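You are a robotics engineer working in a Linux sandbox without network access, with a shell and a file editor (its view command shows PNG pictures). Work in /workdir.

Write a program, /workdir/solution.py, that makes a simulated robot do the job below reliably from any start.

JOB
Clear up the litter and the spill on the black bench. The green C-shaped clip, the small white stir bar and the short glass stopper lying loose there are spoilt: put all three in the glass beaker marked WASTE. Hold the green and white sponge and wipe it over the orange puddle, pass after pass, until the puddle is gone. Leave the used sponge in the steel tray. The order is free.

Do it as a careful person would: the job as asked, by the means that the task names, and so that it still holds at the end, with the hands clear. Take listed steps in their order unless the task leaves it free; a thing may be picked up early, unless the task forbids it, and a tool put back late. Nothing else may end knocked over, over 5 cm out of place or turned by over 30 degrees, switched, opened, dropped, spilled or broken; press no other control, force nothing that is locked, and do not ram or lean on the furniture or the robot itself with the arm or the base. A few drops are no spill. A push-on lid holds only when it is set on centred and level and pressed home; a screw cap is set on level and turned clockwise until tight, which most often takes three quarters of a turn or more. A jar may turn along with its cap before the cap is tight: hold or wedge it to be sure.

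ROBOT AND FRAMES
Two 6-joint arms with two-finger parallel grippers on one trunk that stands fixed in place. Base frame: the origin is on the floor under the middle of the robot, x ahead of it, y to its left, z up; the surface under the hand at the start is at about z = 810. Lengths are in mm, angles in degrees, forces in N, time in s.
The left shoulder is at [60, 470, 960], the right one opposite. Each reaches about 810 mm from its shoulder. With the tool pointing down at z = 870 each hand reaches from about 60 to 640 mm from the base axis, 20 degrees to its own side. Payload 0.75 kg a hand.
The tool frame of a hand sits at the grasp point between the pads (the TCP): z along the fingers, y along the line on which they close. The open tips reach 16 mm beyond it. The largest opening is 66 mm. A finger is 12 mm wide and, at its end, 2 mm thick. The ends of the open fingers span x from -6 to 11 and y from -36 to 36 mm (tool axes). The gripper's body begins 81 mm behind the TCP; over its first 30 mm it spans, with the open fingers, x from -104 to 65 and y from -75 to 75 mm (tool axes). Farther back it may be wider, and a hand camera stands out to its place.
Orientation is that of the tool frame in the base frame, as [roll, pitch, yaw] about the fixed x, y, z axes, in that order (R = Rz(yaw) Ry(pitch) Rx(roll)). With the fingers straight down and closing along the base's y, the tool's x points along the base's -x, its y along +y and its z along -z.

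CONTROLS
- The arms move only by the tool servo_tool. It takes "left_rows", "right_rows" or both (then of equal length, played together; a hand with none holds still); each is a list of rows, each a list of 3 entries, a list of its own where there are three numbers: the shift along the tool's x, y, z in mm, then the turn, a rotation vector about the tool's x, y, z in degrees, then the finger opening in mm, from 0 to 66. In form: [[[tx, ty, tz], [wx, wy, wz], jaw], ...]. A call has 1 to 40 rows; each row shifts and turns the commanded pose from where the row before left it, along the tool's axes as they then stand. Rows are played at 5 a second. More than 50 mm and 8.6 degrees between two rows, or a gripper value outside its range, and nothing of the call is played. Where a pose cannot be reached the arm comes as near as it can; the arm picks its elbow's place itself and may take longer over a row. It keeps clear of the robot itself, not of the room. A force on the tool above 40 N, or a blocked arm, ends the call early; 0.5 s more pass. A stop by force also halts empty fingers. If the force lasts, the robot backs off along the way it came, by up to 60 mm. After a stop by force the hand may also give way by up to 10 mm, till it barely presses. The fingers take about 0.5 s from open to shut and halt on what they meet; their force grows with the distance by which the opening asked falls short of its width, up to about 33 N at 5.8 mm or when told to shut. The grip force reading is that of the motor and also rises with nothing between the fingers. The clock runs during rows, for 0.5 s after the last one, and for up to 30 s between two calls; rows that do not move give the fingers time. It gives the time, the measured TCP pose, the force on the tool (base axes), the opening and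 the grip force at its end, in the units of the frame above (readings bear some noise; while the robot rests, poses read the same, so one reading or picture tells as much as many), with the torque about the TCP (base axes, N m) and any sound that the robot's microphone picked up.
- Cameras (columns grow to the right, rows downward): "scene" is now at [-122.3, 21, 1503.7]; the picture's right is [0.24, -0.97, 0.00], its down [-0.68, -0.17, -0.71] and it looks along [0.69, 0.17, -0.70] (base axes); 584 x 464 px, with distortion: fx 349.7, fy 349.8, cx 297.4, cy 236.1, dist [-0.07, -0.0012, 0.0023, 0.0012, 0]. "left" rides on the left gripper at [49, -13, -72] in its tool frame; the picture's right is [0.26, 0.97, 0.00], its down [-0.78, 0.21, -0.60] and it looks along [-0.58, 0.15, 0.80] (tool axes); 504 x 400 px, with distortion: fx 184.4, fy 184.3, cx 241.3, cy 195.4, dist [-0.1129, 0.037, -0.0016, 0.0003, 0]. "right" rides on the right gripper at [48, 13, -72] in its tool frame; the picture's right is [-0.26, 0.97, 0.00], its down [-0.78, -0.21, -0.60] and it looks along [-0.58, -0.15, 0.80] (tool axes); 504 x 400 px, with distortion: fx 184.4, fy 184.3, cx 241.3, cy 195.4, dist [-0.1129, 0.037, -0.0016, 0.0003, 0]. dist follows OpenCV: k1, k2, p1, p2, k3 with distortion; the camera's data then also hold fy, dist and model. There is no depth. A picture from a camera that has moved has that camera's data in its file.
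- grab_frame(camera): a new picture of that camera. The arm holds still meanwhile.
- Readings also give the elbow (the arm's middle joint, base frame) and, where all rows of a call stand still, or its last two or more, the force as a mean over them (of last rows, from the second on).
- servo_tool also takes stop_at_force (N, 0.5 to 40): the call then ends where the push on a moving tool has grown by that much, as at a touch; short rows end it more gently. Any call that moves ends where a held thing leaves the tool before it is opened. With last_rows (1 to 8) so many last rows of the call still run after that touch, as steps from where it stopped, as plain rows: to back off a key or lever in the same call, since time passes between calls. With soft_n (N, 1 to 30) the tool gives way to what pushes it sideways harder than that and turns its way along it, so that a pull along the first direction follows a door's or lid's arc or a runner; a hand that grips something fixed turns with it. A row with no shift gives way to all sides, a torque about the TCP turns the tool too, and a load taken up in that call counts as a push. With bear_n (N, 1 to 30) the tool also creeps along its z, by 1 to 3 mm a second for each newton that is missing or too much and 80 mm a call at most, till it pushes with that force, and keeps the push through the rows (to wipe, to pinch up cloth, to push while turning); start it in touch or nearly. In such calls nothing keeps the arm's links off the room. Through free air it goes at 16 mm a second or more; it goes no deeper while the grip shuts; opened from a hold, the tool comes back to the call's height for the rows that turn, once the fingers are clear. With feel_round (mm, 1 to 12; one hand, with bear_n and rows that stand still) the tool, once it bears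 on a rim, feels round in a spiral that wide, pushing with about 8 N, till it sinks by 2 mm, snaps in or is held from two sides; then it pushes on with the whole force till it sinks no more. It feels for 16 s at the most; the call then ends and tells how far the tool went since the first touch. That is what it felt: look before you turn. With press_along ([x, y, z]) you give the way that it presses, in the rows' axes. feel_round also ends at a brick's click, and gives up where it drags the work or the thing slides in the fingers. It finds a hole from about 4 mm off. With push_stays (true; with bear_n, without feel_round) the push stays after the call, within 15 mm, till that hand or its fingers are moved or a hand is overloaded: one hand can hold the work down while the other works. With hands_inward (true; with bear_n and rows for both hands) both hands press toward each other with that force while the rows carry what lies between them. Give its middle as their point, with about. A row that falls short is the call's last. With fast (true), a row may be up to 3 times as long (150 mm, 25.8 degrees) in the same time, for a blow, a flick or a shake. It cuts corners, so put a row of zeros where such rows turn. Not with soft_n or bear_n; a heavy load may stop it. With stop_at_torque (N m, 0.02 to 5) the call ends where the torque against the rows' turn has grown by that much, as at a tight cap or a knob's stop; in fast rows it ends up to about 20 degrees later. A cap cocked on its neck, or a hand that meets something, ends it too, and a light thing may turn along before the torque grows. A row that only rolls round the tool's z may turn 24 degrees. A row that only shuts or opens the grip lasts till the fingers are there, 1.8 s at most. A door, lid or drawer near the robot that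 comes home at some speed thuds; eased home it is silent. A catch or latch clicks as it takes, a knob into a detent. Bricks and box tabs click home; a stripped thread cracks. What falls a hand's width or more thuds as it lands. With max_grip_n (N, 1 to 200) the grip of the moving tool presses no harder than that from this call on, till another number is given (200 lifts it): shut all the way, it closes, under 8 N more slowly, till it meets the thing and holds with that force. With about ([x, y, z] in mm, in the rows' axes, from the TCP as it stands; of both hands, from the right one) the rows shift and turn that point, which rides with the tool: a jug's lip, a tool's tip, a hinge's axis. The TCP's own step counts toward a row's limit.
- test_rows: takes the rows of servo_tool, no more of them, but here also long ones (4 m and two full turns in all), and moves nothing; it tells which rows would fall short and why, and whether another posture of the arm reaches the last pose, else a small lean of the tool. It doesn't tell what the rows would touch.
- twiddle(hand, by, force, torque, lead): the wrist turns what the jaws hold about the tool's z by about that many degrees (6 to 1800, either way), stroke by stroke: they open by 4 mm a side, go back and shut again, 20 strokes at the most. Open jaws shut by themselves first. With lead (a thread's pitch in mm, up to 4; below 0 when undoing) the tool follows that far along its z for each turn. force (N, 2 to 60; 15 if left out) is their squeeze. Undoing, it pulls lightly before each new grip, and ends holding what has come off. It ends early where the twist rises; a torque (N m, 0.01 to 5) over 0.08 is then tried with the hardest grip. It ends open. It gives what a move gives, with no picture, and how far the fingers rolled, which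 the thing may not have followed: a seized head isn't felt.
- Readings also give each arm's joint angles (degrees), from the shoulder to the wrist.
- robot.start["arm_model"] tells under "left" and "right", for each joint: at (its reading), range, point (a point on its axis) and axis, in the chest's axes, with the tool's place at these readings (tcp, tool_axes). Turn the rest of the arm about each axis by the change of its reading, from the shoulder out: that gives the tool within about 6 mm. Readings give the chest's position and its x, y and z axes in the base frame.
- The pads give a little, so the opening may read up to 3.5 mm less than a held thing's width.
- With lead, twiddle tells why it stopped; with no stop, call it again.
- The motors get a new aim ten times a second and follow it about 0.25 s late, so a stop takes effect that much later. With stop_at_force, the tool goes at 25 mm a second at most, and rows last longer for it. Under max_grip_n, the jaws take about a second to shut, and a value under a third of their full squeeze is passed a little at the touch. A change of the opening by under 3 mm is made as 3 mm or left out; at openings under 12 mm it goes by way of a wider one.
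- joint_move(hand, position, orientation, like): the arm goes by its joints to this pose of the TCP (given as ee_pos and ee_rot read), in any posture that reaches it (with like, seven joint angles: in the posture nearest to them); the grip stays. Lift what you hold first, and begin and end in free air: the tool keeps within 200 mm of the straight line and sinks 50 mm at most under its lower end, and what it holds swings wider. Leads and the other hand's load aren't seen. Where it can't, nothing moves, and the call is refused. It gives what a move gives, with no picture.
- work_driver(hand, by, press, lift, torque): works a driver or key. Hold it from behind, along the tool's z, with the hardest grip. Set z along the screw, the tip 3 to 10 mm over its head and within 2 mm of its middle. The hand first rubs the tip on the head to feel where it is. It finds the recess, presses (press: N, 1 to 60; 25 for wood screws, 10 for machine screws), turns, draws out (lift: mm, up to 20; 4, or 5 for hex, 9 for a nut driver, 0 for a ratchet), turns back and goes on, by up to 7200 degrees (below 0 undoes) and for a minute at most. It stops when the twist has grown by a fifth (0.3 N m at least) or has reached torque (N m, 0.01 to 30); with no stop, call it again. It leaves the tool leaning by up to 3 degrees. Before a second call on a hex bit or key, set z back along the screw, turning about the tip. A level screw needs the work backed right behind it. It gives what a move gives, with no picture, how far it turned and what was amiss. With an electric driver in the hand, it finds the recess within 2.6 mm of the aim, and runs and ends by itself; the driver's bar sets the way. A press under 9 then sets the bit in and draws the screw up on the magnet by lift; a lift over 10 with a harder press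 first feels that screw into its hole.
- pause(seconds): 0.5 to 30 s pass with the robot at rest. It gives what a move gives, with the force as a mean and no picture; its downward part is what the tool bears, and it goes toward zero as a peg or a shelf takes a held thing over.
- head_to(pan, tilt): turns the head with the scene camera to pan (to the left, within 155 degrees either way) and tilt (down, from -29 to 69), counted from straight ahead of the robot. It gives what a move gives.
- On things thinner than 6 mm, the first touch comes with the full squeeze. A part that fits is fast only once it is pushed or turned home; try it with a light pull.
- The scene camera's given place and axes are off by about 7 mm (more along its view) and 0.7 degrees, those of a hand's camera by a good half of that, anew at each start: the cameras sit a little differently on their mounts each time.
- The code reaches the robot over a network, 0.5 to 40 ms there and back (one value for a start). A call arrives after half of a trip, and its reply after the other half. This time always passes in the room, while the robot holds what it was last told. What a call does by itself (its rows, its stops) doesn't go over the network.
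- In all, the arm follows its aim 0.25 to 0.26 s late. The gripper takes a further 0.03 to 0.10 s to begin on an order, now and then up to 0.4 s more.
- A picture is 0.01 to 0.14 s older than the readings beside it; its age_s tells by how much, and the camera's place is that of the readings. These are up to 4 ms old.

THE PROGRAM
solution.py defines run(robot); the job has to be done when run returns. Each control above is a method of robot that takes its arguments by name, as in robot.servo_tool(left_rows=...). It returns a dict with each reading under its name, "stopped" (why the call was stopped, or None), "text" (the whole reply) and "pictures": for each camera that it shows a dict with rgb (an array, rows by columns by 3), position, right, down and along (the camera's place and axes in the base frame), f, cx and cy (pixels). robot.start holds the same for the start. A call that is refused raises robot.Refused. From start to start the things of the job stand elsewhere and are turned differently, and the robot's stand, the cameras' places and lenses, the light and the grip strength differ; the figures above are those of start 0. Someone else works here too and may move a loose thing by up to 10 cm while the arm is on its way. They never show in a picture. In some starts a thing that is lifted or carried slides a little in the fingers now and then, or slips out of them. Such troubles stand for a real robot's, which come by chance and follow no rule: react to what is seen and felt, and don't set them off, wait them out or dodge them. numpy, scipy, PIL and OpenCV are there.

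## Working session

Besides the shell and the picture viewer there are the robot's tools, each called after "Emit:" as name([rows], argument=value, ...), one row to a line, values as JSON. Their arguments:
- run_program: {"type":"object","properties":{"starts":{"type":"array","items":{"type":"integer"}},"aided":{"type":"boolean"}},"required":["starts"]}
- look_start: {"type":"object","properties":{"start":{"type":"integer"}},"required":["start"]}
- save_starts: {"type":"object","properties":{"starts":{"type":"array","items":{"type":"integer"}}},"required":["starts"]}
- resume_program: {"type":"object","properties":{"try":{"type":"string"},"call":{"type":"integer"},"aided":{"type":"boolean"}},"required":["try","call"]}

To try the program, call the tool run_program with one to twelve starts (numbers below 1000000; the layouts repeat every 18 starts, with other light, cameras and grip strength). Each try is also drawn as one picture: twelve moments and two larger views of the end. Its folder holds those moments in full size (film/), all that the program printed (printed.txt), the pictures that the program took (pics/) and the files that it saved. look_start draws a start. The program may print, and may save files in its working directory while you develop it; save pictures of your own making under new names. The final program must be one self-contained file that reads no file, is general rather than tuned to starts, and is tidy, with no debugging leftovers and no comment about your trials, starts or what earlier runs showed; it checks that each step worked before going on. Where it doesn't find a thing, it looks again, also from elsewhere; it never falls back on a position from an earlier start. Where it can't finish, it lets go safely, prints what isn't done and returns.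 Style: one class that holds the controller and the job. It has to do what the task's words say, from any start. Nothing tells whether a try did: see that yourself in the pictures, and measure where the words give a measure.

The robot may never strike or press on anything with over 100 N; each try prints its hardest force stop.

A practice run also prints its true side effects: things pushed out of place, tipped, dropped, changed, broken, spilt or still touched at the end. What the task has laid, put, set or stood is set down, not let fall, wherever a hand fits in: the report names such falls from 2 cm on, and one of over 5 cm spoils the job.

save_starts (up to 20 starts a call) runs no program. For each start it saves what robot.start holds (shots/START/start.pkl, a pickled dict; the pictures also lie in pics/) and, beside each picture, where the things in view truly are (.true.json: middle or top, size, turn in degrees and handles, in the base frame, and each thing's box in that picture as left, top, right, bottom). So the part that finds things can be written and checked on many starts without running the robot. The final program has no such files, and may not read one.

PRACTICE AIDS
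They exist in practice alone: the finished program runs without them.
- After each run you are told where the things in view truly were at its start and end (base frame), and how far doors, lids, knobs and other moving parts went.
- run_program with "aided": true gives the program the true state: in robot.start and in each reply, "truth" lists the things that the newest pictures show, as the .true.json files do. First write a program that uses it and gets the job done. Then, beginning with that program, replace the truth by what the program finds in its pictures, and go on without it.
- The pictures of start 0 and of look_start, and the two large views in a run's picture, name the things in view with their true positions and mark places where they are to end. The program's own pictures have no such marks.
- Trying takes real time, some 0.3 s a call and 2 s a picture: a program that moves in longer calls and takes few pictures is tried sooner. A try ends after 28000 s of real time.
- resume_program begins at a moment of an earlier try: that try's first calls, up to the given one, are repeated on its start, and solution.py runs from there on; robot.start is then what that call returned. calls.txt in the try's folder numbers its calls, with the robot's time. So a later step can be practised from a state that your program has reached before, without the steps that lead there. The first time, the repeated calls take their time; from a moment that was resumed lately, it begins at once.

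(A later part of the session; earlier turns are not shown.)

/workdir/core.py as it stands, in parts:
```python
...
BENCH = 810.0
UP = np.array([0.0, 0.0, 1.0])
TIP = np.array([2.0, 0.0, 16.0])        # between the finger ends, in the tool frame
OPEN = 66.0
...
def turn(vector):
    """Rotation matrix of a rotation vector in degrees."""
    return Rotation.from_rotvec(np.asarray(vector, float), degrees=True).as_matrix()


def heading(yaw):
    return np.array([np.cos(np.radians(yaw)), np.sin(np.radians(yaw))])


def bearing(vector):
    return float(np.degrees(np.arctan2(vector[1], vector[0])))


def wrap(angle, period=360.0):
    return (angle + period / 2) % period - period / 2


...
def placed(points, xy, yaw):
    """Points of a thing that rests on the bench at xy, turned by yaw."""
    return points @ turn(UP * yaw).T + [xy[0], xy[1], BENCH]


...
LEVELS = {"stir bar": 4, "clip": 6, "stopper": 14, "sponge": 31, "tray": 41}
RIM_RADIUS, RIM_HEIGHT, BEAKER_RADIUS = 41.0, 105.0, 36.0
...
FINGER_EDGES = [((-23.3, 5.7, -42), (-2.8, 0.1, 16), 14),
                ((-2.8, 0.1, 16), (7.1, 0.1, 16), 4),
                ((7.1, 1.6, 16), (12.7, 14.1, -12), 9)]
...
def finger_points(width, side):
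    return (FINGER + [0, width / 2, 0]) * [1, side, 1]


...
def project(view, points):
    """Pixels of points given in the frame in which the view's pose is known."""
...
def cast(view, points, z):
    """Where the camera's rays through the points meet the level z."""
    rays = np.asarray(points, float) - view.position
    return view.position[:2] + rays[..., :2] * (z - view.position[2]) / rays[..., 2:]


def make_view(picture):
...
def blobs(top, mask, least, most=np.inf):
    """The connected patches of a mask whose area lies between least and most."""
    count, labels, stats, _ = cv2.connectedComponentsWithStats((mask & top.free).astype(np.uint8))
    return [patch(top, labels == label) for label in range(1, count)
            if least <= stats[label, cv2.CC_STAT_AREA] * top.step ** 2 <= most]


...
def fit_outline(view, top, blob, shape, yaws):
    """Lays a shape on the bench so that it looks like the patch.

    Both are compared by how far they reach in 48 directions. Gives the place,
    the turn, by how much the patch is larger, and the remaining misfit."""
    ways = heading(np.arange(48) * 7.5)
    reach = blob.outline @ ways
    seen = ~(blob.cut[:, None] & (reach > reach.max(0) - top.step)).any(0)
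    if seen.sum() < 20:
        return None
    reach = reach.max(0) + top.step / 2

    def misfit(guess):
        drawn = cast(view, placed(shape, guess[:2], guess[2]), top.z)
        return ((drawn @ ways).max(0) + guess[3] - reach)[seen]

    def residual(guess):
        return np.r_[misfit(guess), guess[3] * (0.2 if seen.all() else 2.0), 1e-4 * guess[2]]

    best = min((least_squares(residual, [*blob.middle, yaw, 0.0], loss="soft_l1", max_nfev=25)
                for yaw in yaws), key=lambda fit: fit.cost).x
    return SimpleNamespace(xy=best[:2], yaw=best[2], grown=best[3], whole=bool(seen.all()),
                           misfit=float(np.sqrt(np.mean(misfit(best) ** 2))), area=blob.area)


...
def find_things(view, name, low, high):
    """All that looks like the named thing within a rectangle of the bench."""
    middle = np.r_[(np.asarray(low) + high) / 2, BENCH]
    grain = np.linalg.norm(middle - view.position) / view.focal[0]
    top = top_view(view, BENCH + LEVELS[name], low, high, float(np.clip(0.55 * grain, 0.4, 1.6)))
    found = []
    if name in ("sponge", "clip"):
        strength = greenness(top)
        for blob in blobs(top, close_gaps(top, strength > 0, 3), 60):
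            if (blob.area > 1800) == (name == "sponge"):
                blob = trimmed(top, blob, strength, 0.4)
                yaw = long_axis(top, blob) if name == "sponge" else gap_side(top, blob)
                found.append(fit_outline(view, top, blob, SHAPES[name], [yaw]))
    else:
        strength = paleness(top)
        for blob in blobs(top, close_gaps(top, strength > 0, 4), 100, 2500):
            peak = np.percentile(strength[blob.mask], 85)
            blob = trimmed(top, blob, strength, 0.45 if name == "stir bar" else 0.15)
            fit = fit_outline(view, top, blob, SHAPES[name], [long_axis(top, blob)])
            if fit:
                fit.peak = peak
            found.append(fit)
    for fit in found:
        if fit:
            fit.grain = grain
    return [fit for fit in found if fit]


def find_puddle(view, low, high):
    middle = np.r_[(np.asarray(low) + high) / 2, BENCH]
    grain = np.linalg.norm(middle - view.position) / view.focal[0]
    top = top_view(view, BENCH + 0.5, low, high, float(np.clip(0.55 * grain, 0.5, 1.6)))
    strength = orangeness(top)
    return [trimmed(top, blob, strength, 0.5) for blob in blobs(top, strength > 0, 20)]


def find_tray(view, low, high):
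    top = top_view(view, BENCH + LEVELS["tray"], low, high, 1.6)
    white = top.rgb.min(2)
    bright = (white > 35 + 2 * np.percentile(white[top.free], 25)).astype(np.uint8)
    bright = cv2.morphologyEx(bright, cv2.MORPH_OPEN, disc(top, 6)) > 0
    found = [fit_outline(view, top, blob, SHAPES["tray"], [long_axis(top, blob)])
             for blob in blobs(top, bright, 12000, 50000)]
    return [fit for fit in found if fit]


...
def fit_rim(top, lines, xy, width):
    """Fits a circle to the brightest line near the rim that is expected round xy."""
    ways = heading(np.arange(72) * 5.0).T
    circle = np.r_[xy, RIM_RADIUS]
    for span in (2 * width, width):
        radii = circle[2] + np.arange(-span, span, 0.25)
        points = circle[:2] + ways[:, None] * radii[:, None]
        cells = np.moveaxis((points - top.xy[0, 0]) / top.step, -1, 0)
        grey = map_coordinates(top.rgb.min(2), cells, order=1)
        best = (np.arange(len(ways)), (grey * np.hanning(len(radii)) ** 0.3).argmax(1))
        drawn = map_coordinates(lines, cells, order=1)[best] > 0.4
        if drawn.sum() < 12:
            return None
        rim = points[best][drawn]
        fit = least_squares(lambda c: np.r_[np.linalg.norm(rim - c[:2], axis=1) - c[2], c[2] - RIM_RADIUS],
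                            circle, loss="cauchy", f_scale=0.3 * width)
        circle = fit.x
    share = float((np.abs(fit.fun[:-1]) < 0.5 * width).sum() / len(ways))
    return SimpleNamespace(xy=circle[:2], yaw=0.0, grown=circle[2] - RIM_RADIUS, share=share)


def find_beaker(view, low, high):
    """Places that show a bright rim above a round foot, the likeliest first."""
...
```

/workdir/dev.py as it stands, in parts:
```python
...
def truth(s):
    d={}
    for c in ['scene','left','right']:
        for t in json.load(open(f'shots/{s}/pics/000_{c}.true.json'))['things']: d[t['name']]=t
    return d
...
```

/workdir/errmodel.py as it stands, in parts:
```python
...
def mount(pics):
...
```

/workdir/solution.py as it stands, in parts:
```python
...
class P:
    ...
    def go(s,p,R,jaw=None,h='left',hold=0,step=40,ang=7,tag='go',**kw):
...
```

```bash
cd /workdir && cat > arm.py <<'EOF'


# ---------------------------------------------------------------- the arm

SHOULDER = np.array([60.0, 470.0, 960.0])
WRIST = 200.0                           # from the wrist to the TCP
EASY_REACH, FULL_REACH = 560.0, 585.0   # from the shoulder to the wrist
JOINTS = [0, 1, 3, 4, 5, 6]
# Expected size of what is calibrated: the six joints' offsets, turn and shift
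# of the hand, turn and shift of the head camera.
SPREADS = np.r_[1.5, 1, 1, 4, 2, 1.5, [0.4] * 3, [1.0] * 3, [0.6] * 3, [6.0] * 3]


def box_edges(xs, ys, z):
    """Points round a rectangle across the tool's axis."""
    return [(x, y, z) for x in np.linspace(*xs, 5) for y in np.linspace(*ys, 9) if x in xs or y in ys]


HAND_BODY = np.array(box_edges((-28, 32), (-75, 75), -76) + box_edges((32, 65), (-35, 10), -62)
                     + box_edges((-104, -40), (-25, 25), -105) + box_edges((-40, 35), (-32, 32), -150))


def hand_points(width):
    return np.vstack([finger_points(width, -1), finger_points(width, 1), HAND_BODY])


def read_pose(reading, hand="left"):
    return (np.array(reading[hand + "_ee_pos"], float),
            Rotation.from_euler("xyz", reading[hand + "_ee_rot"], degrees=True).as_matrix())


def outward(point):
    """The heading from the shoulder to a point."""
    return bearing(np.asarray(point)[:2] - SHOULDER[:2])


def pointing(yaw, lean=0.0, toward=None):
    """Fingers down and closing across the heading yaw, their ends leant toward a heading."""
    way = heading(yaw if toward is None else toward)
    return turn(lean * np.array([way[1], -way[0], 0])) @ turn(UP * yaw) @ np.diag([-1.0, 1, -1])


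def tips_at(xy, height, rotation):
    """The pose that puts the finger ends at a height over a place on the bench."""
    return np.array([xy[0], xy[1], BENCH + height]) - rotation @ TIP, rotation


def raised(pose, by):
    return pose[0] + UP * by, pose[1]


def stretch(pose):
    return np.linalg.norm(pose[0] - WRIST * pose[1][:, 2] - SHOULDER)


def swing_and_yaw(pose):
    """An orientation as a lean and a yaw, the yaw within half a turn of outward."""
    axis = np.cross(-UP, pose[1][:, 2])
    size = np.linalg.norm(axis)
    swing = axis / max(size, 1e-9) * np.degrees(np.arctan2(size, -pose[1][2, 2]))
    yaw = bearing(-(turn(-swing) @ pose[1])[:, 0])
    return np.r_[swing, outward(pose[0]) + wrap(yaw - outward(pose[0]))]


def poses_between(start, goal, stride):
    """A straight way that never winds the wrist through its stop."""
    first, last = swing_and_yaw(start), swing_and_yaw(goal)
    angle = np.linalg.norm((last - first)[:3]) + abs((last - first)[3])
    count = int(max(np.linalg.norm(goal[0] - start[0]) / stride, angle / 7.5)) + 1
    poses = []
    for share in np.arange(count + 1) / count:
        angles = first + share * (last - first)
        poses.append((start[0] + share * (goal[0] - start[0]), turn(angles[:3]) @ pointing(angles[3])))
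    return poses


def rows_through(poses, jaw):
    return [[(a[1].T @ (b[0] - a[0])).tolist(),
             Rotation.from_matrix(a[1].T @ b[1]).as_rotvec(degrees=True).tolist(), float(jaw)]
            for a, b in zip(poses, poses[1:])]


def posture(reading, model):
    """The hand's pose as it is read, and the direction and a point of every joint's axis."""
    rotation, shift, axes, points = np.eye(3), np.zeros(3), [], []
    for joint in JOINTS:
        axis, point = np.array(model["axis"][joint]), model["point"][joint] + UP * SHOULDER[2]
        axes.append(rotation @ axis)
        points.append(rotation @ point + shift)
        step = turn(axis * (reading["left_joint angles"][joint] - model["at"][joint]))
        shift, rotation = shift + rotation @ (point - step @ point), rotation @ step
    return (*read_pose(reading), np.array(axes), np.array(points))


def true_pose(stance, errors):
    """Where the hand is in a posture, or in a stack of them, given the arm's errors."""
    position, rotation, axes, points = stance
    position, rotation = position + rotation @ errors[9:12], rotation @ turn(errors[6:9])
    for joint in reversed(range(6)):
        step, point = turn(axes[..., joint, :] * errors[joint]), points[..., joint, :]
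        position, rotation = point + np.einsum("...ij,...j", step, position - point), step @ rotation
    return position, rotation


def clearance(points, obstacles):
    """Least distance of points from upright cylinders given as rows of x, y, radius, top."""
    beside = np.linalg.norm(points[:, None, :2] - obstacles[:, :2], axis=2) - obstacles[:, 2]
    above = points[:, None, 2] - obstacles[:, 3]
    outside = np.hypot(np.maximum(beside, 0), np.maximum(above, 0))
    return float(np.min(np.where(outside > 0, outside, np.maximum(beside, above)), initial=99.0))


def finger_edges(width):
    """Points on the fingers' outlines, and the outlines' direction at each."""
    points, ways = [], []
    for side in (-1, 1):
        for start, end, count in FINGER_EDGES:
            start, end = ((np.array(e, float) + [0, width / 2, 0]) * [1, side, 1] for e in (start, end))
            points += [start + share * (end - start) for share in (np.arange(count) + 0.5) / count]
            ways += [side * (end - start)] * count
    return np.array(points), np.array(ways)


def fit_mount(views, mount):
    """The camera's pose in the hand from pictures of the fingers, and the share of edges that fit."""
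    def pixels(view, points, change):
        view.position, view.axes = mount[0] + change[:3], turn(change[3:]) @ mount[1]
        return project(view, points)

    def misfit(change, edges):
        return np.concatenate([((pixels(view, points, change) - found) * across).sum(1)
                               for view, points, found, across in edges])

    change, total = np.zeros(6), 0
    for span in (22, 12, 6, 3):
        edges, total, steps = [], 0, np.arange(-span, span, 0.25)
        for view in views:
            points, ways = finger_edges(view.width)
            expected = pixels(view, points, change)
            across = (pixels(view, points + 0.01 * ways, change) - expected)[:, ::-1] * [1, -1]
            across /= np.linalg.norm(across, axis=1)[:, None]
            line = expected[:, None] + across[:, None] * steps[:, None]
            grey = map_coordinates(gaussian_filter(view.rgb.mean(2), 0.6), [line[..., 1], line[..., 0]], order=1)
            slope = np.gradient(grey, axis=1)
            found, sharp = expected + across * steps[slope.argmax(1)][:, None], slope.max(1) > 3
            edges.append((view, points[sharp], found[sharp], across[sharp]))
            total += len(points)
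        change = least_squares(lambda c: np.r_[misfit(c, edges) / 0.4, c[:3] / 3, c[3:] / 0.3],
                               change, loss="soft_l1").x
    share = (np.abs(misfit(change, edges)) < 0.8).sum() / total
    return (mount[0] + change[:3], turn(change[3:]) @ mount[1]), share
EOF
cat > cleaner.py <<'EOF'


# ---------------------------------------------------------------- the job

# For each piece of litter: the fingers' opening, the height of their ends, and the least width held.
LITTER = {"stopper": SimpleNamespace(opening=46.0, height=17.0, least=12.0, top=36.0),
          "clip": SimpleNamespace(opening=50.0, height=2.5, least=7.0, top=12.0),
          "stir bar": SimpleNamespace(opening=28.0, height=1.2, least=3.0, top=8.0)}
THINGS = [*LITTER, "sponge", "beaker", "tray"]
ZONE = np.array([[190.0, -330.0], [700.0, 600.0]])     # the part of the bench that is searched
TRAVEL = 175.0                                         # height of the finger ends between places
LOOKOUTS = [((380, 220), 235, -20), ((400, 180), 175, -70), ((400, 220), 195, 40),
            ((330, 20), 175, -60), ((300, 340), 175, -30), ((480, 90), 175, -40),
            ((500, 380), 175, -10), ((260, 160), 175, -55)]


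def sightings_of(view, name, low, high):
    """The places in a rectangle of the bench that pass for the named thing, each with a merit."""
    if name == "beaker":
        found = [fit for fit in find_beaker(view, low, high) if fit.score > 0.33 and abs(fit.grown) < 4]
        for fit in found:
            fit.merit = fit.score * fit.share
        return found
    if name == "tray":
        found, usual, play, rough = find_tray(view, low, high), 5.0, 9.0, 3.0
    else:
        found = find_things(view, name, low, high)
        usual, play, rough = {"stir bar": (0.7, 1.5, 0.7), "clip": (1.5, 2.5, 1.6),
                              "stopper": (1.3, 2.8, 1.5), "sponge": (0.0, 3.5, 2.0)}[name]
    for fit in found:
        fit.merit = (1 - np.hypot((fit.grown - usual) / play, fit.misfit / rough) ** 2) * (1 if fit.whole else 0.5)
    return [fit for fit in found if fit.merit > 0]


class BenchCleaner:
    """Does the job with the left arm, and calibrates that arm from what it sees on the way."""

    def __init__(self, robot):
        self.robot = robot
        self.reading = robot.start
        self.model = robot.start["arm_model"]["left"]
        view, (position, rotation) = make_view(robot.start["pictures"]["left"]), read_pose(robot.start)
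        self.mount = rotation.T @ (view.position - position), rotation.T @ view.axes
        self.errors = np.zeros(len(SPREADS))
        self.marks = []         # places on the bench that have been seen
        self.rays = []          # the sightings of these marks
        self.things = {}        # the newest sighting of each thing
        self.clutter = np.zeros((0, 4))
        self.jaw = OPEN
        self.done = set()

    # ------------------------------------------------------------ moving

    def pose(self):
        return true_pose(posture(self.reading, self.model), self.errors)

    def play(self, rows, hand="left", **options):
        """Plays rows and tells whether they ran to their end."""
        for first in range(0, len(rows), 40):
            self.reading = self.robot.servo_tool(**{hand + "_rows": rows[first:first + 40]}, **options)
            if self.reading["stopped"]:
                return False
        return True

    def still(self, count):
        return [[[0, 0, 0], [0, 0, 0], float(self.jaw)]] * count

    def step(self, goal, stride=40.0, rest=1, **options):
        """Moves the hand by as much as it is away from a pose."""
        read, true = read_pose(self.reading), self.pose()
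        aim = goal[0] + read[0] - true[0], read[1] @ true[1].T @ goal[1]
        return self.play(rows_through(poses_between(read, aim, stride), self.jaw) + self.still(rest), **options)

    def miss(self, goal):
        """By how much the hand is off a pose: sideways, in height and in angle."""
        position, rotation = self.pose()
        off = position + rotation @ TIP - goal[0] - goal[1] @ TIP
        return np.linalg.norm(off[:2]), off[2], np.degrees(Rotation.from_matrix(rotation @ goal[1].T).magnitude())

    def move(self, goal, within=15.0):
        for _ in range(4):
            self.step(goal)
            aside, above, angle = self.miss(goal)
            if max(aside, abs(above)) < within and angle < 4:
                return
        if max(aside, abs(above)) > 2 * within:
            raise RuntimeError("the arm does not get where it is sent")

    def rise(self):
        position, rotation = self.pose()
        short = BENCH + TRAVEL - (position + rotation @ TIP)[2]
        if short > 25:
            self.move((position + UP * short, rotation), 25.0)

    def travel(self, xy, rotation, height=TRAVEL):
        """Goes up, and over everything to a place."""
        self.rise()
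        self.move(tips_at(xy, height, rotation))

    def sink(self, goal, heights):
        """Comes down to a pose in stages, each making up for the lag of the one before.

        Tells whether the hand got there without meeting something."""
        for height in heights:
            self.step(raised(goal, height), stride=15.0)
        for _ in range(3):
            if self.miss(goal)[1] < 0.7 or self.reading["left_force"][2] > 15:
                break
            self.step(goal)
        return self.miss(goal)[1] < 2.0

    def set_jaw(self, opening, **options):
        self.jaw = opening
        self.play(self.still(4), **options)

    def park_right_arm(self):
        start, goal = read_pose(self.reading, "right"), (np.array([300.0, -440.0, 1150.0]), pointing(0))
        if start[0][1] > -400:
            self.play(rows_through(poses_between(start, goal, 40.0), OPEN), "right")

    # ------------------------------------------------------------ seeing

    def look(self, camera="left"):
        view = make_view(self.robot.grab_frame(camera=camera)["pictures"][camera])
        view.given, view.width = (view.position, view.axes), self.reading["left_width"]
        view.stance = posture(self.reading, self.model) if camera == "left" else None
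        self.aim(view)
        position, rotation = self.pose()
        for side in (-1, 1):
            finger = project(view, finger_points(view.width, side) @ rotation.T + position)
            cv2.fillConvexPoly(view.free, cv2.convexHull(np.clip(finger, -999, 1999).astype(np.int32)), 0)
        return view

    def camera_pose(self, stance, given, errors):
        if stance is None:
            return given[0] + errors[15:18], turn(errors[12:15]) @ given[1]
        position, rotation = true_pose(stance, errors)
        return position + rotation @ self.mount[0], rotation @ self.mount[1]

    def aim(self, view):
        view.position, view.axes = self.camera_pose(view.stance, view.given, self.errors)

    def calibrate_mount(self):
        """Finds how the camera sits on the hand, from the fingers held up against the wall."""
        fits = []
        for position, yaw in (((400, 300, 1060), 0), ((400, 150, 1060), -20), ((400, 420, 1060), 10)):
            self.move((np.array(position, float), pointing(yaw, 65)), 25.0)
            views = []
            for opening in (40.0, OPEN):
                self.set_jaw(opening)
                views.append(self.look())
            fits.append(fit_mount(views, self.mount))
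            if fits[-1][1] > 0.7:
                break
        self.mount = max(fits, key=lambda fit: fit[1])[0]

    def add_ray(self, view, name, fit, mark):
        """Keeps a sighting for the calibration; with no mark given, it starts a new one."""
        level = BENCH + {**LEVELS, "beaker": RIM_HEIGHT, "puddle": 0.5}[name]
        if mark is None:
            mark = len(self.marks)
            self.marks.append(np.array(fit.xy))
        ray = (np.r_[fit.xy, level] - view.position) @ view.axes
        if fit.whole and name != "tray":
            spread = (0.2 + 0.3 * np.linalg.norm(ray) / view.focal[0]) * (1 if name in ("clip", "stir bar") else 1.6)
            self.rays.append(SimpleNamespace(view=view, mark=mark, level=level, spread=spread,
                                             way=ray / np.linalg.norm(ray)))
        fit.view, fit.mark, fit.level, fit.ray = view, mark, level, ray
        return mark

    def calibrate(self):
        """Finds the errors of the arm and the head with which all sightings of each mark agree."""
        by_hand = [ray for ray in self.rays if ray.view.stance is not None]
        by_head = [ray for ray in self.rays if ray.view.stance is None]
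        if not by_hand:
            return
        stances = [np.array(part) for part in zip(*(ray.view.stance for ray in by_hand))]
        givens = [np.array([ray.view.given[part] for ray in by_head]).reshape(shape)
                  for part, shape in ((0, (-1, 3)), (1, (-1, 3, 3)))]
        marks, levels, spreads, ways = (np.array([getattr(ray, key) for ray in by_hand + by_head])
                                        for key in ("mark", "level", "spread", "way"))
        known = np.ravel(self.marks)

        def residual(guess):
            errors, places = guess[:len(SPREADS)], guess[len(SPREADS):]
            positions, axes = (np.concatenate(part) for part in zip(self.camera_pose(stances, None, errors),
                                                                    self.camera_pose(None, givens, errors)))
            local = np.einsum("ni,nij->nj", np.c_[places.reshape(-1, 2)[marks], levels] - positions, axes)
            off = local - ways * np.linalg.norm(local, axis=1)[:, None]
            return np.r_[np.ravel(off / spreads[:, None]), errors / SPREADS, (places - known) / 200]

        best = least_squares(residual, np.r_[self.errors, known], loss="soft_l1", max_nfev=60).x
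        self.errors, self.marks = best[:len(SPREADS)], list(best[len(SPREADS):].reshape(-1, 2))
        for fit in self.things.values():
            self.aim(fit.view)
            fit.xy = cast(fit.view, fit.view.position + fit.view.axes @ fit.ray, fit.level)

    def calibrate_roughly(self, views):
        """A first calibration, from the things that nothing else can be taken for."""
        marks = {}
        for view in views:
            for name in ("sponge", "clip", "puddle", "beaker"):
                if name == "puddle":
                    fits = [SimpleNamespace(xy=blob.middle, whole=not blob.cut.any(), merit=blob.area)
                            for blob in find_puddle(view, *ZONE) if blob.area > 1500]
                elif name == "beaker":
                    fits = sightings_of(view, name, *ZONE)
                else:
                    fits = [fit for fit in find_things(view, name, *ZONE) if fit.misfit < 2.5 and abs(fit.grown) < 6]
                    for fit in fits:
                        fit.merit = -fit.misfit
                fits = [fit for fit in fits if fit.whole
                        and (name not in marks or np.linalg.norm(fit.xy - self.marks[marks[name]]) < 90)]
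                if fits:
                    marks[name] = self.add_ray(view, name, max(fits, key=lambda fit: fit.merit), marks.get(name))
        self.calibrate()
        self.marks, self.rays = [], []

    def overview(self):
        """A picture from the head, with the arm out of the way."""
        self.travel((300, 450), pointing(0), 250)
        return self.look("scene")

    def agree(self, views, name):
        """The sightings of a thing at the place on which the views agree best."""
        fits = []
        for view in views:
            if name not in view.found:
                view.found[name] = sightings_of(view, name, *ZONE)
            fits += [(view, fit) for fit in view.found[name]]
        near = 25.0 if name == "tray" else 8.0
        groups = [[(view, fit) for view, fit in fits if np.linalg.norm(fit.xy - seed.xy) < near] for _, seed in fits]
        groups = [group for group in groups if len(group) > 1 or name == "tray"]
        return max(groups, key=lambda group: sum(fit.merit for _, fit in group), default=[])

    def survey(self, wanted):
        """Looks over the bench, and from more and more places while a wanted thing is missing."""
        views = [self.overview()]
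        for count, (xy, height, yaw) in enumerate(LOOKOUTS, 1):
            self.travel(xy, pointing(yaw), height)
            views.append(self.look())
            if count == 3 and not self.rays:
                self.calibrate_roughly(views)
            for view in views:
                self.aim(view)
                view.found = getattr(view, "found", {})
            if count >= 3 and all(self.agree(views, name) for name in wanted):
                break
        for name in THINGS:
            group, mark = self.agree(views, name), None
            self.things.pop(name, None)
            for view, fit in sorted(group, key=lambda pair: pair[1].merit / pair[1].grain):
                mark = self.add_ray(view, name, fit, mark)
                self.things[name] = fit
        self.calibrate()
        return views

    def sight(self, view, name, span):
        """Looks for a thing in a view, round where it was. Tells how far it is from there, or None."""
        before = self.things[name]
        fits = sightings_of(view, name, before.xy - span, before.xy + span)
        if not fits:
            return None
        fit = max(fits, key=lambda fit: fit.merit - np.linalg.norm(fit.xy - before.xy) / 200)
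        moved = np.linalg.norm(fit.xy - before.xy)
        self.add_ray(view, name, fit, before.mark if moved < 5 else None)
        self.things[name] = fit
        self.calibrate()
        return moved

    # ------------------------------------------------------------ choosing poses

    def obstacles(self, but):
        """Everything on the bench but the named things, as upright cylinders."""
        rows = [self.clutter]
        for name, fit in self.things.items():
            if name == "beaker":
                posts, radius, top = np.zeros((1, 3)), RIM_RADIUS + 4, RIM_HEIGHT + 2
            elif name == "sponge":
                posts, radius, top = np.array([(x, y, 0) for x in (-32, 0, 32) for y in (-17, 17)]), 19, 33
            elif name == "tray":
                posts, radius, top = np.array(box_edges((-105, 105), (-75, 75), 0)), 12, 43
            else:
                posts, radius, top = np.zeros((1, 3)), 17, LITTER[name].top
            if name not in but:
                rows.append(np.c_[placed(posts, fit.xy, fit.yaw)[:, :2], [(radius, BENCH + top)] * len(posts)])
        return np.vstack(rows)

    def awkwardness(self, pose, points, obstacles):
        """What speaks against a pose: a stretched arm, a wound wrist, and things close to the hand."""
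        reach = max(stretch(pose), stretch(raised(pose, 50)))
        winding = abs(swing_and_yaw(pose)[3] - outward(pose[0]))
        room = clearance(points @ pose[1].T + pose[0], obstacles)
        return (max(reach - EASY_REACH, 0) + 20 * max(reach - FULL_REACH, 0) + 0.02 * winding
                + 2 * max(winding - 125, 0) + 0.5 * max(20 - room, 0) + 8 * max(6 - room, 0))

    def plan_grasp(self, name):
        fit, kind, obstacles = self.things[name], LITTER[name], self.obstacles([name])
        points, plans = hand_points(kind.opening), []
        for twist in np.arange(0, 360, 15.0):
            askew = 0.0 if name == "stopper" else abs(wrap(twist, 180))
            if askew > 30:
                continue
            for lean, toward in [(0, 0)] + [(lean, outward(fit.xy) + side) for lean in (8, 16, 24, 32)
                                            for side in (0, -60, 60)]:
                rotation = pointing(fit.yaw + twist, lean, toward)
                dip = abs(rotation[2, 1]) * kind.opening / 2 + abs(rotation[2, 0]) * 5
                height = max(kind.height, dip + 0.8)
                cost = self.awkwardness(tips_at(fit.xy, height, rotation), points, obstacles)
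                plans.append((cost + 0.5 * askew + 0.4 * lean + 4 * (height - kind.height), height, rotation))
        return min(plans, key=lambda plan: plan[0])[1:]

    # ------------------------------------------------------------ the litter

    def hover(self, xy, height, rotation):
        """Goes over a place as high as the arm reaches there with ease, leaning outward where it must."""
        for lean in range(0, 40, 4):
            leant = pointing(0, lean, outward(xy)) @ pointing(0).T @ rotation
            if stretch(tips_at(xy, height, leant)) < EASY_REACH + 10:
                break
        self.travel(xy, leant, height)

    def close_in(self, name, plan, opening, top):
        """Comes down over a thing, looking again and again. Gives the pose for the grasp, or None."""
        for _ in range(4):
            height, rotation = plan(name)
            self.jaw = opening
            self.hover(self.things[name].xy, TRAVEL, rotation)
            planned = self.things[name]
            for above, span in ((110, 140), (45, 90), (14, 70)):
                self.step(tips_at(self.things[name].xy, top + above, rotation))
                if self.sight(self.look(), name, span) is None:
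                    return None
                now = self.things[name]
                turned = 0 if name == "stopper" else abs(wrap(now.yaw - planned.yaw, 180))
                if np.linalg.norm(now.xy - planned.xy) > 15 or turned > 20:
                    break
                height, rotation = plan(name) if above == 110 else (height, rotation)
            else:
                return tips_at(self.things[name].xy, height, rotation)
        return None

    def pick_litter(self, name):
        kind = LITTER[name]
        goal = self.close_in(name, self.plan_grasp, kind.opening, kind.top)
        if goal is None:
            return False
        gap = self.miss(goal)[1]
        if not self.sink(goal, [0.75 * gap, 0.5 * gap, 0.25 * gap, 1.5]):
            return False
        self.set_jaw(0.0, max_grip_n=14)
        self.things[name].mark = None
        return self.holds(name)

    def holds(self, name):
        return self.reading["left_width"] > (LITTER[name].least if name in LITTER else 4.0)

    def drop_in_beaker(self, name):
        """Lowers the held piece into the beaker as far as the fingers fit, and lets go."""
        for _ in range(4):
            xy = self.things["beaker"].xy
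            rotation = pointing(outward(xy), 14)
            self.hover(xy, TRAVEL, rotation)
            for above in (None, 35):
                if above:
                    self.step(tips_at(self.things["beaker"].xy, RIM_HEIGHT + above, rotation))
                moved = self.sight(self.look(), "beaker", 130) if self.holds(name) else None
                if moved is None:
                    return False
                if moved > 15:
                    break
            else:
                opening = self.reading["left_width"] + 10
                depth = float(np.clip(2.1 * (27 - opening / 2), 8, 28))
                mouth = tips_at(self.things["beaker"].xy, RIM_HEIGHT, rotation)
                for along in (-20, 0, depth / 2, depth):
                    self.step((mouth[0] + rotation[:, 2] * along, rotation), stride=15.0)
                if not self.holds(name):
                    return False
                self.set_jaw(opening)
                self.step((mouth[0] - rotation[:, 2] * 60, rotation), stride=15.0)
                return True
        return False

    def in_beaker(self, name):
        return (name in self.things and "beaker" in self.things
                and np.linalg.norm(self.things[name].xy - self.things["beaker"].xy) < RIM_RADIUS)

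    def clear_litter(self, name):
        for _ in range(5):
            if name in self.things and "beaker" in self.things:
                if self.pick_litter(name) and self.drop_in_beaker(name):
                    self.things.pop(name)
                    self.done.add(name)
                    return
                self.set_jaw(LITTER[name].opening)
            self.survey([name, "beaker"])
            if self.in_beaker(name):
                self.done.add(name)
                return

    def run(self):
        self.park_right_arm()
        self.reading = self.robot.head_to(pan=12, tilt=50)
        self.calibrate_mount()
        self.survey(THINGS)
        for name in LITTER:
            self.clear_litter(name)
        self.overview()


def run(robot):
    BenchCleaner(robot).run()
EOF
python3 - <<'EOF'
import re
s=open('/workdir/core.py').read()
s=s.replace("return SimpleNamespace(xy=circle[:2], yaw=0.0, grown=circle[2] - RIM_RADIUS, share=share)","return SimpleNamespace(xy=circle[:2], yaw=0.0, grown=circle[2] - RIM_RADIUS, share=share, whole=share > 0.5)")
s=s.replace("""             for blob in blobs(top, bright, 12000, 50000)]
    return [fit for fit in found if fit]""","""             for blob in blobs(top, bright, 12000, 50000)]
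    return [fit for fit in found if fit]""")
s=s.replace("""misfit=float(np.sqrt(np.mean(misfit(best) ** 2))), area=blob.area)""","""misfit=float(np.sqrt(np.mean(misfit(best) ** 2))), area=blob.area,
                           grain=np.linalg.norm(np.r_[best[:2], top.z] - view.position) / view.focal[0])""")
s=s.replace("""    for fit in found:
        if fit:
            fit.grain = grain
""","")
open('/workdir/core.py','w').write(s)
EOF
cat > tail.py <<'EOF'


# ======== development only
import pickle as _pk, time as _tm, traceback as _tb
_LOG = open('log.txt', 'w')
_N = {'joint clip': 'clip', 'glass stopper': 'stopper', 'waste beaker': 'beaker', 'steel tray': 'tray'}
def _p(*a): print(*a, file=_LOG, flush=True)
np.set_printoptions(suppress=True, linewidth=200, precision=1)
class _Spy:
    def __init__(s, robot):
        s.r = robot; s.start = robot.start; s.Refused = robot.Refused; s.calls = [('start', {}, robot.start)]; s.truth = {}; s.note(robot.start)
    def note(s, r):
        for t in r.get('truth', []): s.truth[_N.get(t['name'], t['name'])] = t
    def __getattr__(s, n):
        def f(**k):
            r = getattr(s.r, n)(**k); s.note(r); s.calls.append((n, k, r))
            if n == 'grab_frame': _p('  #%d pic' % (len(s.calls) - 1), k['camera'])
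            elif 'left_ee_pos' in r:
                _p('  #%d' % (len(s.calls) - 1), 't%.0f' % r['t'], len(k.get('left_rows', [])), np.array(r['left_ee_pos']), 'F', np.array(r['left_force']), 'w', r['left_width'], r['left_finger_force'], r['stopped'] or '')
            return r
        return f
def _wrap(name, after=None):
    g = getattr(BenchCleaner, name)
    def f(self, *a, **k):
        args = [x for x in a if isinstance(x, (str, int, float, list)) and len(str(x)) < 70]
        if not after: _p('>', name, args)
        r = g(self, *a, **k)
        if after: after(self, a, r)
        elif r is None or isinstance(r, (bool, np.bool_, float)): _p('<', name, r)
        return r
    setattr(BenchCleaner, name, f)
def _thing(self, n):
    f = self.things[n]; t = self.robot.truth.get(n)
    e = '' if t is None else 'ERR %s' % (f.xy - np.array(t.get('centre', t.get('top'))[:2]))
    return '%s %s yaw %.0f grown %.1f misfit %.2f merit %.2f whole %d %s' % (n, f.xy, f.yaw, f.grown, getattr(f, 'misfit', getattr(f, 'share', 0)), f.merit, f.whole, e)
def _survey(self, a, r):
    _p('SURVEY', a[0], 'views', len(r), 'rays', len(self.rays), 'errors', self.errors)
    for n in self.things: _p('   ', _thing(self, n))
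_wrap('survey', _survey)
_wrap('sight', lambda s, a, r: _p('   sight', None if r is None else round(r, 1), _thing(s, a[1])))
_wrap('step', lambda s, a, r: _p('      miss', np.array(s.miss(a[0])), 'tip z %.1f' % ((s.pose()[0] + s.pose()[1] @ TIP)[2] - BENCH), 'reach %.0f' % stretch(s.pose())))
for _n in ('calibrate_mount', 'clear_litter', 'pick_litter', 'drop_in_beaker', 'sink', 'pick_sponge', 'wipe', 'stroke', 'put_in_tray', 'let_go'):
    if hasattr(BenchCleaner, _n): _wrap(_n)
_fm = fit_mount
def fit_mount(v, m):
    r = _fm(v, m); _p('   mount', r[0][0], 'share %.2f' % r[1]); return r
_run = run
def run(robot):
    spy = _Spy(robot); t0 = _tm.process_time()
    try: _run(spy)
    except Exception:
        _p(_tb.format_exc()); print(_tb.format_exc()[-600:])
    finally:
        _p('cpu %.0f' % (_tm.process_time() - t0))
        for c in spy.calls:
            for p in c[2].get('pictures', {}).values(): p['rgb'] = cv2.imencode('.png', np.asarray(p['rgb']))[1]
        _pk.dump(spy.calls, open('log.pkl', 'wb'))
EOF
cat > build.sh <<'EOF'
#!/bin/sh
cd /workdir
cat core.py arm.py cleaner.py > final.py
if [ "$1" = final ]; then cp final.py solution.py; else cat final.py tail.py $1 > solution.py; fi
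python3 -c "import ast;ast.parse(open('solution.py').read())"
EOF
chmod +x build.sh; ./build.sh; wc -l final.py
```

```text
899 final.py
```

Emit:
run_program(starts=[0], aided=true)

```text
start 0: the program ran to its end; ended at 114 s after 93 calls; force stops 0; side effects: sponge was laid on the spill, not wiped over it; picture: runs/007_start0/film.png
truly, at the start (base frame, mm): joint clip middle [276.0, 99.0, 816.0], turned -74.0 degrees; waste beaker middle [535.0, 263.0, 863.0], turned -123.0 degrees; stir bar middle [344.0, 61.0, 814.0], turned -145.0 degrees; glass stopper middle [391.0, 92.0, 828.0], turned 96.0 degrees; sponge middle [289.0, 338.0, 826.0]; steel tray top [305.0, -150.0, 813.0], turned -90.0 degrees; drying frame middle [520.0, -722.0, 928.0], turned -90.0 degrees; calculator 0 key middle [521.0, 73.0, 826.0], slid to -0.0 (shut 0.0, open 2.0); calculator 1 key middle [545.0, 70.0, 828.0], slid to -0.0 (shut 0.0, open 2.0); calculator point key middle [517.0, 44.0, 826.0], slid to -0.0 (shut 0.0, open 2.0); calculator 2 key middle [540.0, 41.0, 828.0], slid to -0.0 (shut 0.0, open 2.0); calculator 4 key middle [568.0, 67.0, 830.0], slid to -0.0 (shut 0.0, open 2.0); calculator equals key middle [513.0, 15.0, 826.0], slid to -0.0 (shut 0.0, open 2.0); calculator 5 key middle [564.0, 38.0, 830.0], slid to -0.0 (shut 0.0, open 2.0); calculator 3 key middle [536.0, 12.0, 828.0], slid to -0.0 (shut 0.0, open 2.0); calculator 7 key middle [591.0, 64.0, 832.0], slid to -0.0 (shut 0.0, open 2.0)
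truly, at the end (base frame, mm): joint clip middle [529.0, 244.0, 820.0], turned 95.0 degrees; waste beaker middle [542.0, 260.0, 863.0], turned -122.0 degrees; stir bar middle [527.0, 246.0, 824.0], turned 4.0 degrees; glass stopper middle [537.0, 274.0, 832.0], turned 57.0 degrees; sponge middle [289.0, 338.0, 826.0]; steel tray top [305.0, -150.0, 813.0], turned -90.0 degrees; record sheet middle [525.0, 525.0, 810.0], its own corners [[382.0, 638.0, 810.0], [371.0, 428.0, 810.0], [668.0, 412.0, 810.0], [679.0, 622.0, 810.0]], 100% lying open; drying frame middle [520.0, -722.0, 928.0], turned -90.0 degrees
truly, parts that move: calculator 0 key slides from 0 (shut) to 2 (open) mm: -0 at the start, -0 to -0 on the way, -0 at the end; calculator 1 key slides from 0 (shut) to 2 (open) mm: -0 at the start, -0 to -0 on the way, -0 at the end; calculator point key slides from 0 (shut) to 2 (open) mm: -0 at the start, -0 to -0 on the way, -0 at the end; calculator 2 key slides from 0 (shut) to 2 (open) mm: -0 at the start, -0 to -0 on the way, -0 at the end; calculator 4 key slides from 0 (shut) to 2 (open) mm: -0 at the start, -0 to -0 on the way, -0 at the end; calculator equals key slides from 0 (shut) to 2 (open) mm: -0 at the start, -0 to -0 on the way, -0 at the end; calculator 5 key slides from 0 (shut) to 2 (open) mm: -0 at the start, -0 to -0 on the way, -0 at the end; calculator 3 key slides from 0 (shut) to 2 (open) mm: -0 at the start, -0 to -0 on the way, -0 at the end
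```

```bash
cd /workdir && cut -c1-150 runs/007_start0/log.txt | head -150
```

```text
  #1 t1 0 [ 329.3  258.9 1103.5] F [-1.3  0.9 -1.4] w 65.9 0.1 
> calibrate_mount []
  #2 t4 10 [ 401.5  299.6 1060.6] F [ 6.2 -6.8  3.4] w 65.9 0.0 
      miss [1.5 0.6 0.4] tip z 242.0 reach 299
  #3 t5 4 [ 401.3  299.2 1059.7] F [ 5.1 -6.9  1.4] w 39.9 0.1 
  #4 pic left
  #5 t7 4 [ 401.1  299.3 1059.4] F [ 6.3 -6.5  0.6] w 65.9 0.0 
  #6 pic left
   mount [ 43.9 -11.4 -76. ] share 0.96
< calibrate_mount None
  #7 t10 10 [ 298.5  450.  1076.1] F [ -9.8  -1.1 -10.1] w 65.9 0.0 
      miss [3.3 0.1 1. ] tip z 250.1 reach 395
  #8 pic scene
  #9 t12 8 [ 383.1  222.5 1060.2] F [-13.8  11.2  -9.7] w 65.9 0.0 
      miss [ 3.5 -0.8  0.4] tip z 234.2 reach 507
  #10 pic left
  #11 t14 8 [ 398.8  179.6 1000.3] F [-14.6  11.6  -5.1] w 65.9 0.1 
      miss [ 2.6 -0.7  0.7] tip z 174.3 reach 509
  #12 pic left
  #13 t18 16 [ 404.9  214.7 1009.3] F [ 14.  -11.4   0.1] w 65.9 0.0 
      miss [  7.1 -11.7   1.3] tip z 183.3 reach 499
  #14 pic left
SURVEY ['stopper', 'clip', 'stir bar', 'sponge', 'beaker', 'tray'] views 4 rays 12 errors [-0.8  0.3 -0.1 -0.5 -2.4  1.4 -0.   0.1 -0.1  0.1 -0.   0.1
    stopper [402.7  95.3] yaw 130 grown 0.3 misfit 0.52 merit 0.75 whole 1 ERR [11.7  3.3]
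    clip [287.5 100.4] yaw -67 grown 2.0 misfit 0.55 merit 0.84 whole 1 ERR [11.5  1.4]
    stir bar [354.9  64.3] yaw -146 grown 0.4 misfit 0.24 merit 0.83 whole 1 ERR [10.9  3.3]
    sponge [297.7 338.4] yaw -173 grown 0.0 misfit 0.40 merit 0.96 whole 1 ERR [8.7 0.4]
    beaker [542.  265.6] yaw 0 grown 0.2 misfit 0.96 merit 0.80 whole 1 ERR [7.  2.6]
    tray [ 316.9 -146.4] yaw 91 grown 6.3 misfit 1.37 merit 0.77 whole 1 ERR [11.9  3.6]
> clear_litter ['stopper']
> pick_litter ['stopper']
  #15 t28 10 [ 392.    98.4 1016.5] F [-16.6  19.6  -9.7] w 46.0 0.3 
      miss [ 2.8 12.8  1.7] tip z 187.8 reach 563
  #16 t29 3 [394.3  94.6 981.2] F [ 3.5 -3.8  7. ] w 46.0 0.0 
      miss [2.3 6.4 0.6] tip z 152.4 reach 554
  #17 pic left
   sight 1.9 stopper [403.7  94.1] yaw -175 grown 0.9 misfit 0.33 merit 0.93 whole 1 ERR [12.7  2.1]
  #18 t31 3 [392.8  95.  909.2] F [ 1.5 -2.7  5.3] w 46.0 0.1 
      miss [ 2.7 -1.1  0.9] tip z 79.9 reach 532
  #19 pic left
   sight 0.7 stopper [404.5  95.3] yaw -169 grown 0.5 misfit 0.24 merit 0.90 whole 1 ERR [13.5  3.3]
  #20 t32 2 [395.9  96.4 878.5] F [ 2.1 -4.   6.1] w 46.0 0.1 
      miss [ 1.3 -0.3  0.3] tip z 49.7 reach 524
  #21 pic left
   sight 0.2 stopper [404.4  95.2] yaw -184 grown 0.3 misfit 0.24 merit 0.83 whole 1 ERR [13.4  3.2]
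> sink []
  #22 t33 2 [394.6  98.5 867.6] F [ 5.2 -5.5  4.8] w 46.0 0.1 
      miss [ 1.4 -2.7  0.3] tip z 38.8 reach 521
  #23 t34 2 [395.7  97.4 864.4] F [-0.4 -0.3  4.2] w 46.0 0.0 
      miss [0.3 2.2 0.2] tip z 35.6 reach 521
  #24 t35 2 [396.2  97.3 854.3] F [ 3.1 -3.7  6.7] w 46.0 0.1 
      miss [0.8 0.3 0.2] tip z 25.5 reach 519
  #25 t36 2 [395.9  97.8 847.8] F [ 3.2 -3.5  6.4] w 46.0 0.2 
      miss [0.6 0.5 0.3] tip z 19.0 reach 517
  #26 t37 2 [395.   98.4 843.3] F [-5.7  6.4  2.4] w 46.0 0.1 
      miss [ 1.2 -2.5  0.2] tip z 14.5 reach 516
< sink True
  #27 t40 4 [395.1  98.7 842.7] F [-7.8  8.4  2. ] w 21.8 12.5 
< pick_litter True
> drop_in_beaker ['stopper']
  #28 t41 6 [394.5  98.7 981.8] F [-2.9  3.1 -8.9] w 21.8 12.9 
      miss [  0.7 -22.3   2.7] tip z 152.7 reach 563
  #29 t43 7 [ 532.2  267.9 1004. ] F [23.2 -9.4  5.4] w 21.8 13.5 
      miss [4.1 2.4 0.7] tip z 177.4 reach 532
  #30 pic left
   sight 3.3 beaker [544.1 268.1] yaw 0 grown 0.3 misfit 0.89 merit 0.99 whole 1 ERR [9.1 5.1]
  #31 t44 2 [533.6 267.8 977. ] F [13.4 -5.4  5.2] w 21.8 13.0 
      miss [ 0.9 12.3  1. ] tip z 152.3 reach 516
  #32 pic left
   sight 0.1 beaker [544.1 268.1] yaw 0 grown 0.5 misfit 0.76 merit 0.72 whole 1 ERR [9.1 5.1]
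  #33 t46 3 [528.6 269.3 953.9] F [ 7.7 -1.9  5.4] w 21.8 13.0 
      miss [0.3 4.9 0.9] tip z 129.3 reach 503
  #34 t47 3 [534.1 267.2 934.8] F [ 4.5 -1.5  6.4] w 21.8 12.7 
      miss [0.8 5.2 0.8] tip z 110.2 reach 502
  #35 t48 3 [535.2 266.9 916.8] F [-3.5  1.6  4. ] w 21.8 12.5 
      miss [ 1.2 -1.7  0.4] tip z 92.0 reach 501
  #36 t49 2 [539.  265.  909.1] F [ 2.8 -1.2  6.2] w 21.8 12.8 
      miss [0.5 2.1 0.5] tip z 84.5 reach 500
  #37 t50 4 [538.4 264.4 906.6] F [-10.2   3.9   0.9] w 31.9 0.0 
  #38 t52 7 [518.9 272.4 965.9] F [-1.1  1.3 -9.9] w 31.9 0.2 
      miss [  1.7 -22.5   2.5] tip z 140.7 reach 510
< drop_in_beaker True
< clear_litter None
> clear_litter ['clip']
> pick_litter ['clip']
  #39 t54 2 [519.1 272.7 999.9] F [-1.6  0.6 -9.6] w 50.0 0.0 
      miss [ 0.6 -0.3  0.2] tip z 174.7 reach 525
  #40 t56 9 [ 281.9   98.5 1011.7] F [-8.  16.7 -8. ] w 50.0 0.0 
      miss [ 5.2 10.5  3.2] tip z 185.5 reach 500
  #41 t57 3 [279.3  98.8 953.1] F [ 1.4 -2.9  6.9] w 50.0 0.1 
      miss [4.2 4.5 1.2] tip z 126.5 reach 477
  #42 pic left
   sight 0.3 clip [288.1  99.9] yaw -72 grown 0.9 misfit 0.24 merit 0.93 whole 1 ERR [12.1  0.9]
  #43 t58 3 [280.4 101.6 883.6] F [ 1.6 -3.5  7.3] w 50.0 0.1 
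      miss [ 0.7 -0.1  0.5] tip z 56.9 reach 456
  #44 pic left
   sight 0.6 clip [287.5  99.8] yaw -72 grown 0.5 misfit 0.26 merit 0.81 whole 1 ERR [11.5  0.8]
  #45 t59 2 [280.6 102.1 852.4] F [-0.8  1.   4.3] w 50.0 0.0 
      miss [ 0.2 -0.3  0.4] tip z 25.7 reach 445
  #46 pic left
   sight 0.6 clip [287.5 100.1] yaw -72 grown 0.1 misfit 0.28 merit 0.67 whole 1 ERR [11.5  1.1]
> sink []
  #47 t60 2 [280.7 102.  847.6] F [ 1.5 -3.7  5.7] w 50.0 0.2 
      miss [0.7 1.  0.2] tip z 21.0 reach 445
  #48 t61 2 [279.8 103.2 840.8] F [ 2.9 -3.4  5.4] w 50.0 0.1 
      miss [1.  0.  0.3] tip z 14.2 reach 443
  #49 t62 2 [281.  102.4 834.7] F [ 3.2 -1.6  6.1] w 50.0 0.0 
      miss [ 0.8 -0.2  0.2] tip z 8.2 reach 442
  #50 t63 2 [280.4 102.8 830.6] F [ 2.7 -3.2  6.7] w 50.0 0.1 
      miss [0.4 0.  0.2] tip z 4.0 reach 442
  #51 t64 2 [280.3 102.7 828.3] F [ 1.4 -2.2  5.3] w 50.0 0.0 
      miss [ 0.3 -0.8  0.1] tip z 1.7 reach 442
< sink True
  #52 t66 4 [280.2 102.7 827.2] F [ 1.  -3.8  8.4] w 29.6 12.6 
< pick_litter True
> drop_in_beaker ['clip']
  #53 t68 6 [278.7 103.4 982.4] F [-1.1  1.1 -9.7] w 29.6 12.4 
      miss [  2.  -19.5   2.5] tip z 155.5 reach 495
  #54 t71 10 [ 530.6  274.5 1015.8] F [-18.9   6.1  -5.2] w 29.6 12.6 
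      miss [ 8.1 16.1  0.6] tip z 191.1 reach 530
  #55 t72 2 [ 536.7  267.9 1002.4] F [-11.8   5.6  -2.4] w 29.6 12.3 
      miss [3.6 2.7 0.8] tip z 177.7 reach 531
  #56 pic left
   sight 7.6 beaker [551.  264.6] yaw 0 grown 0.7 misfit 0.86 merit 0.85 whole 1 ERR [9.  4.6]
  #57 t73 2 [541.6 263.5 968.3] F [ 3.2 -1.3  7.6] w 29.6 12.5 
      miss [1.6 3.7 0.6] tip z 143.7 reach 523
  #58 pic left
   sight 0.2 beaker [551.1 264.7] yaw 0 grown 0.5 misfit 0.79 merit 0.78 whole 1 ERR [9.1 4.7]
  #59 t74 3 [535.4 264.7 948.3] F [ 4.8 -1.1  6.4] w 29.6 11.7 
      miss [ 1.2 -0.9  0.5] tip z 123.5 reach 512
  #60 t75 3 [539.8 262.9 930.2] F [ 3.9 -1.7  6.5] w 29.6 12.3 
      miss [1.3 0.5 0.3] tip z 105.5 reach 510
  #61 t76 2 [542.1 262.1 921.9] F [ 1.8 -0.9  5.4] w 29.6 12.0 
      miss [ 1.3 -0.5  0.3] tip z 97.2 reach 509
  #62 t77 2 [543.2 263.3 915.3] F [ 3.7 -2.3  6.2] w 29.6 12.0 
      miss [0.9 0.2 0.4] tip z 90.5 reach 507
  #63 t80 4 [542.9 262.4 915.3] F [-1.9  0.4 -1.3] w 39.7 0.1 
  #64 t81 6 [526.5 272.4 960.9] F [ -0.3   0.2 -10.2] w 39.7 0.0 
      miss [  3.5 -27.5   2.9] tip z 135.7 reach 515
< drop_in_beaker True
< clear_litter None
> clear_litter ['stir bar']
> pick_litter ['stir bar']
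  #65 t82 2 [ 526.2  272.3 1002.4] F [-1.9  2.  -9.2] w 27.7 0.0 
      miss [0.1 2.3 0.5] tip z 177.3 reach 532
  #66 t85 10 [ 350.    65.5 1015.9] F [-14.9  20.9 -10. ] w 27.7 0.0 
      miss [ 5.  14.7  3.1] tip z 189.7 reach 558
  #67 t86 3 [348.2  66.3 949.4] F [ 2.1 -4.1  6.4] w 27.7 0.1 
      miss [3.7 4.8 0.8] tip z 122.8 reach 537
  #68 pic left
```

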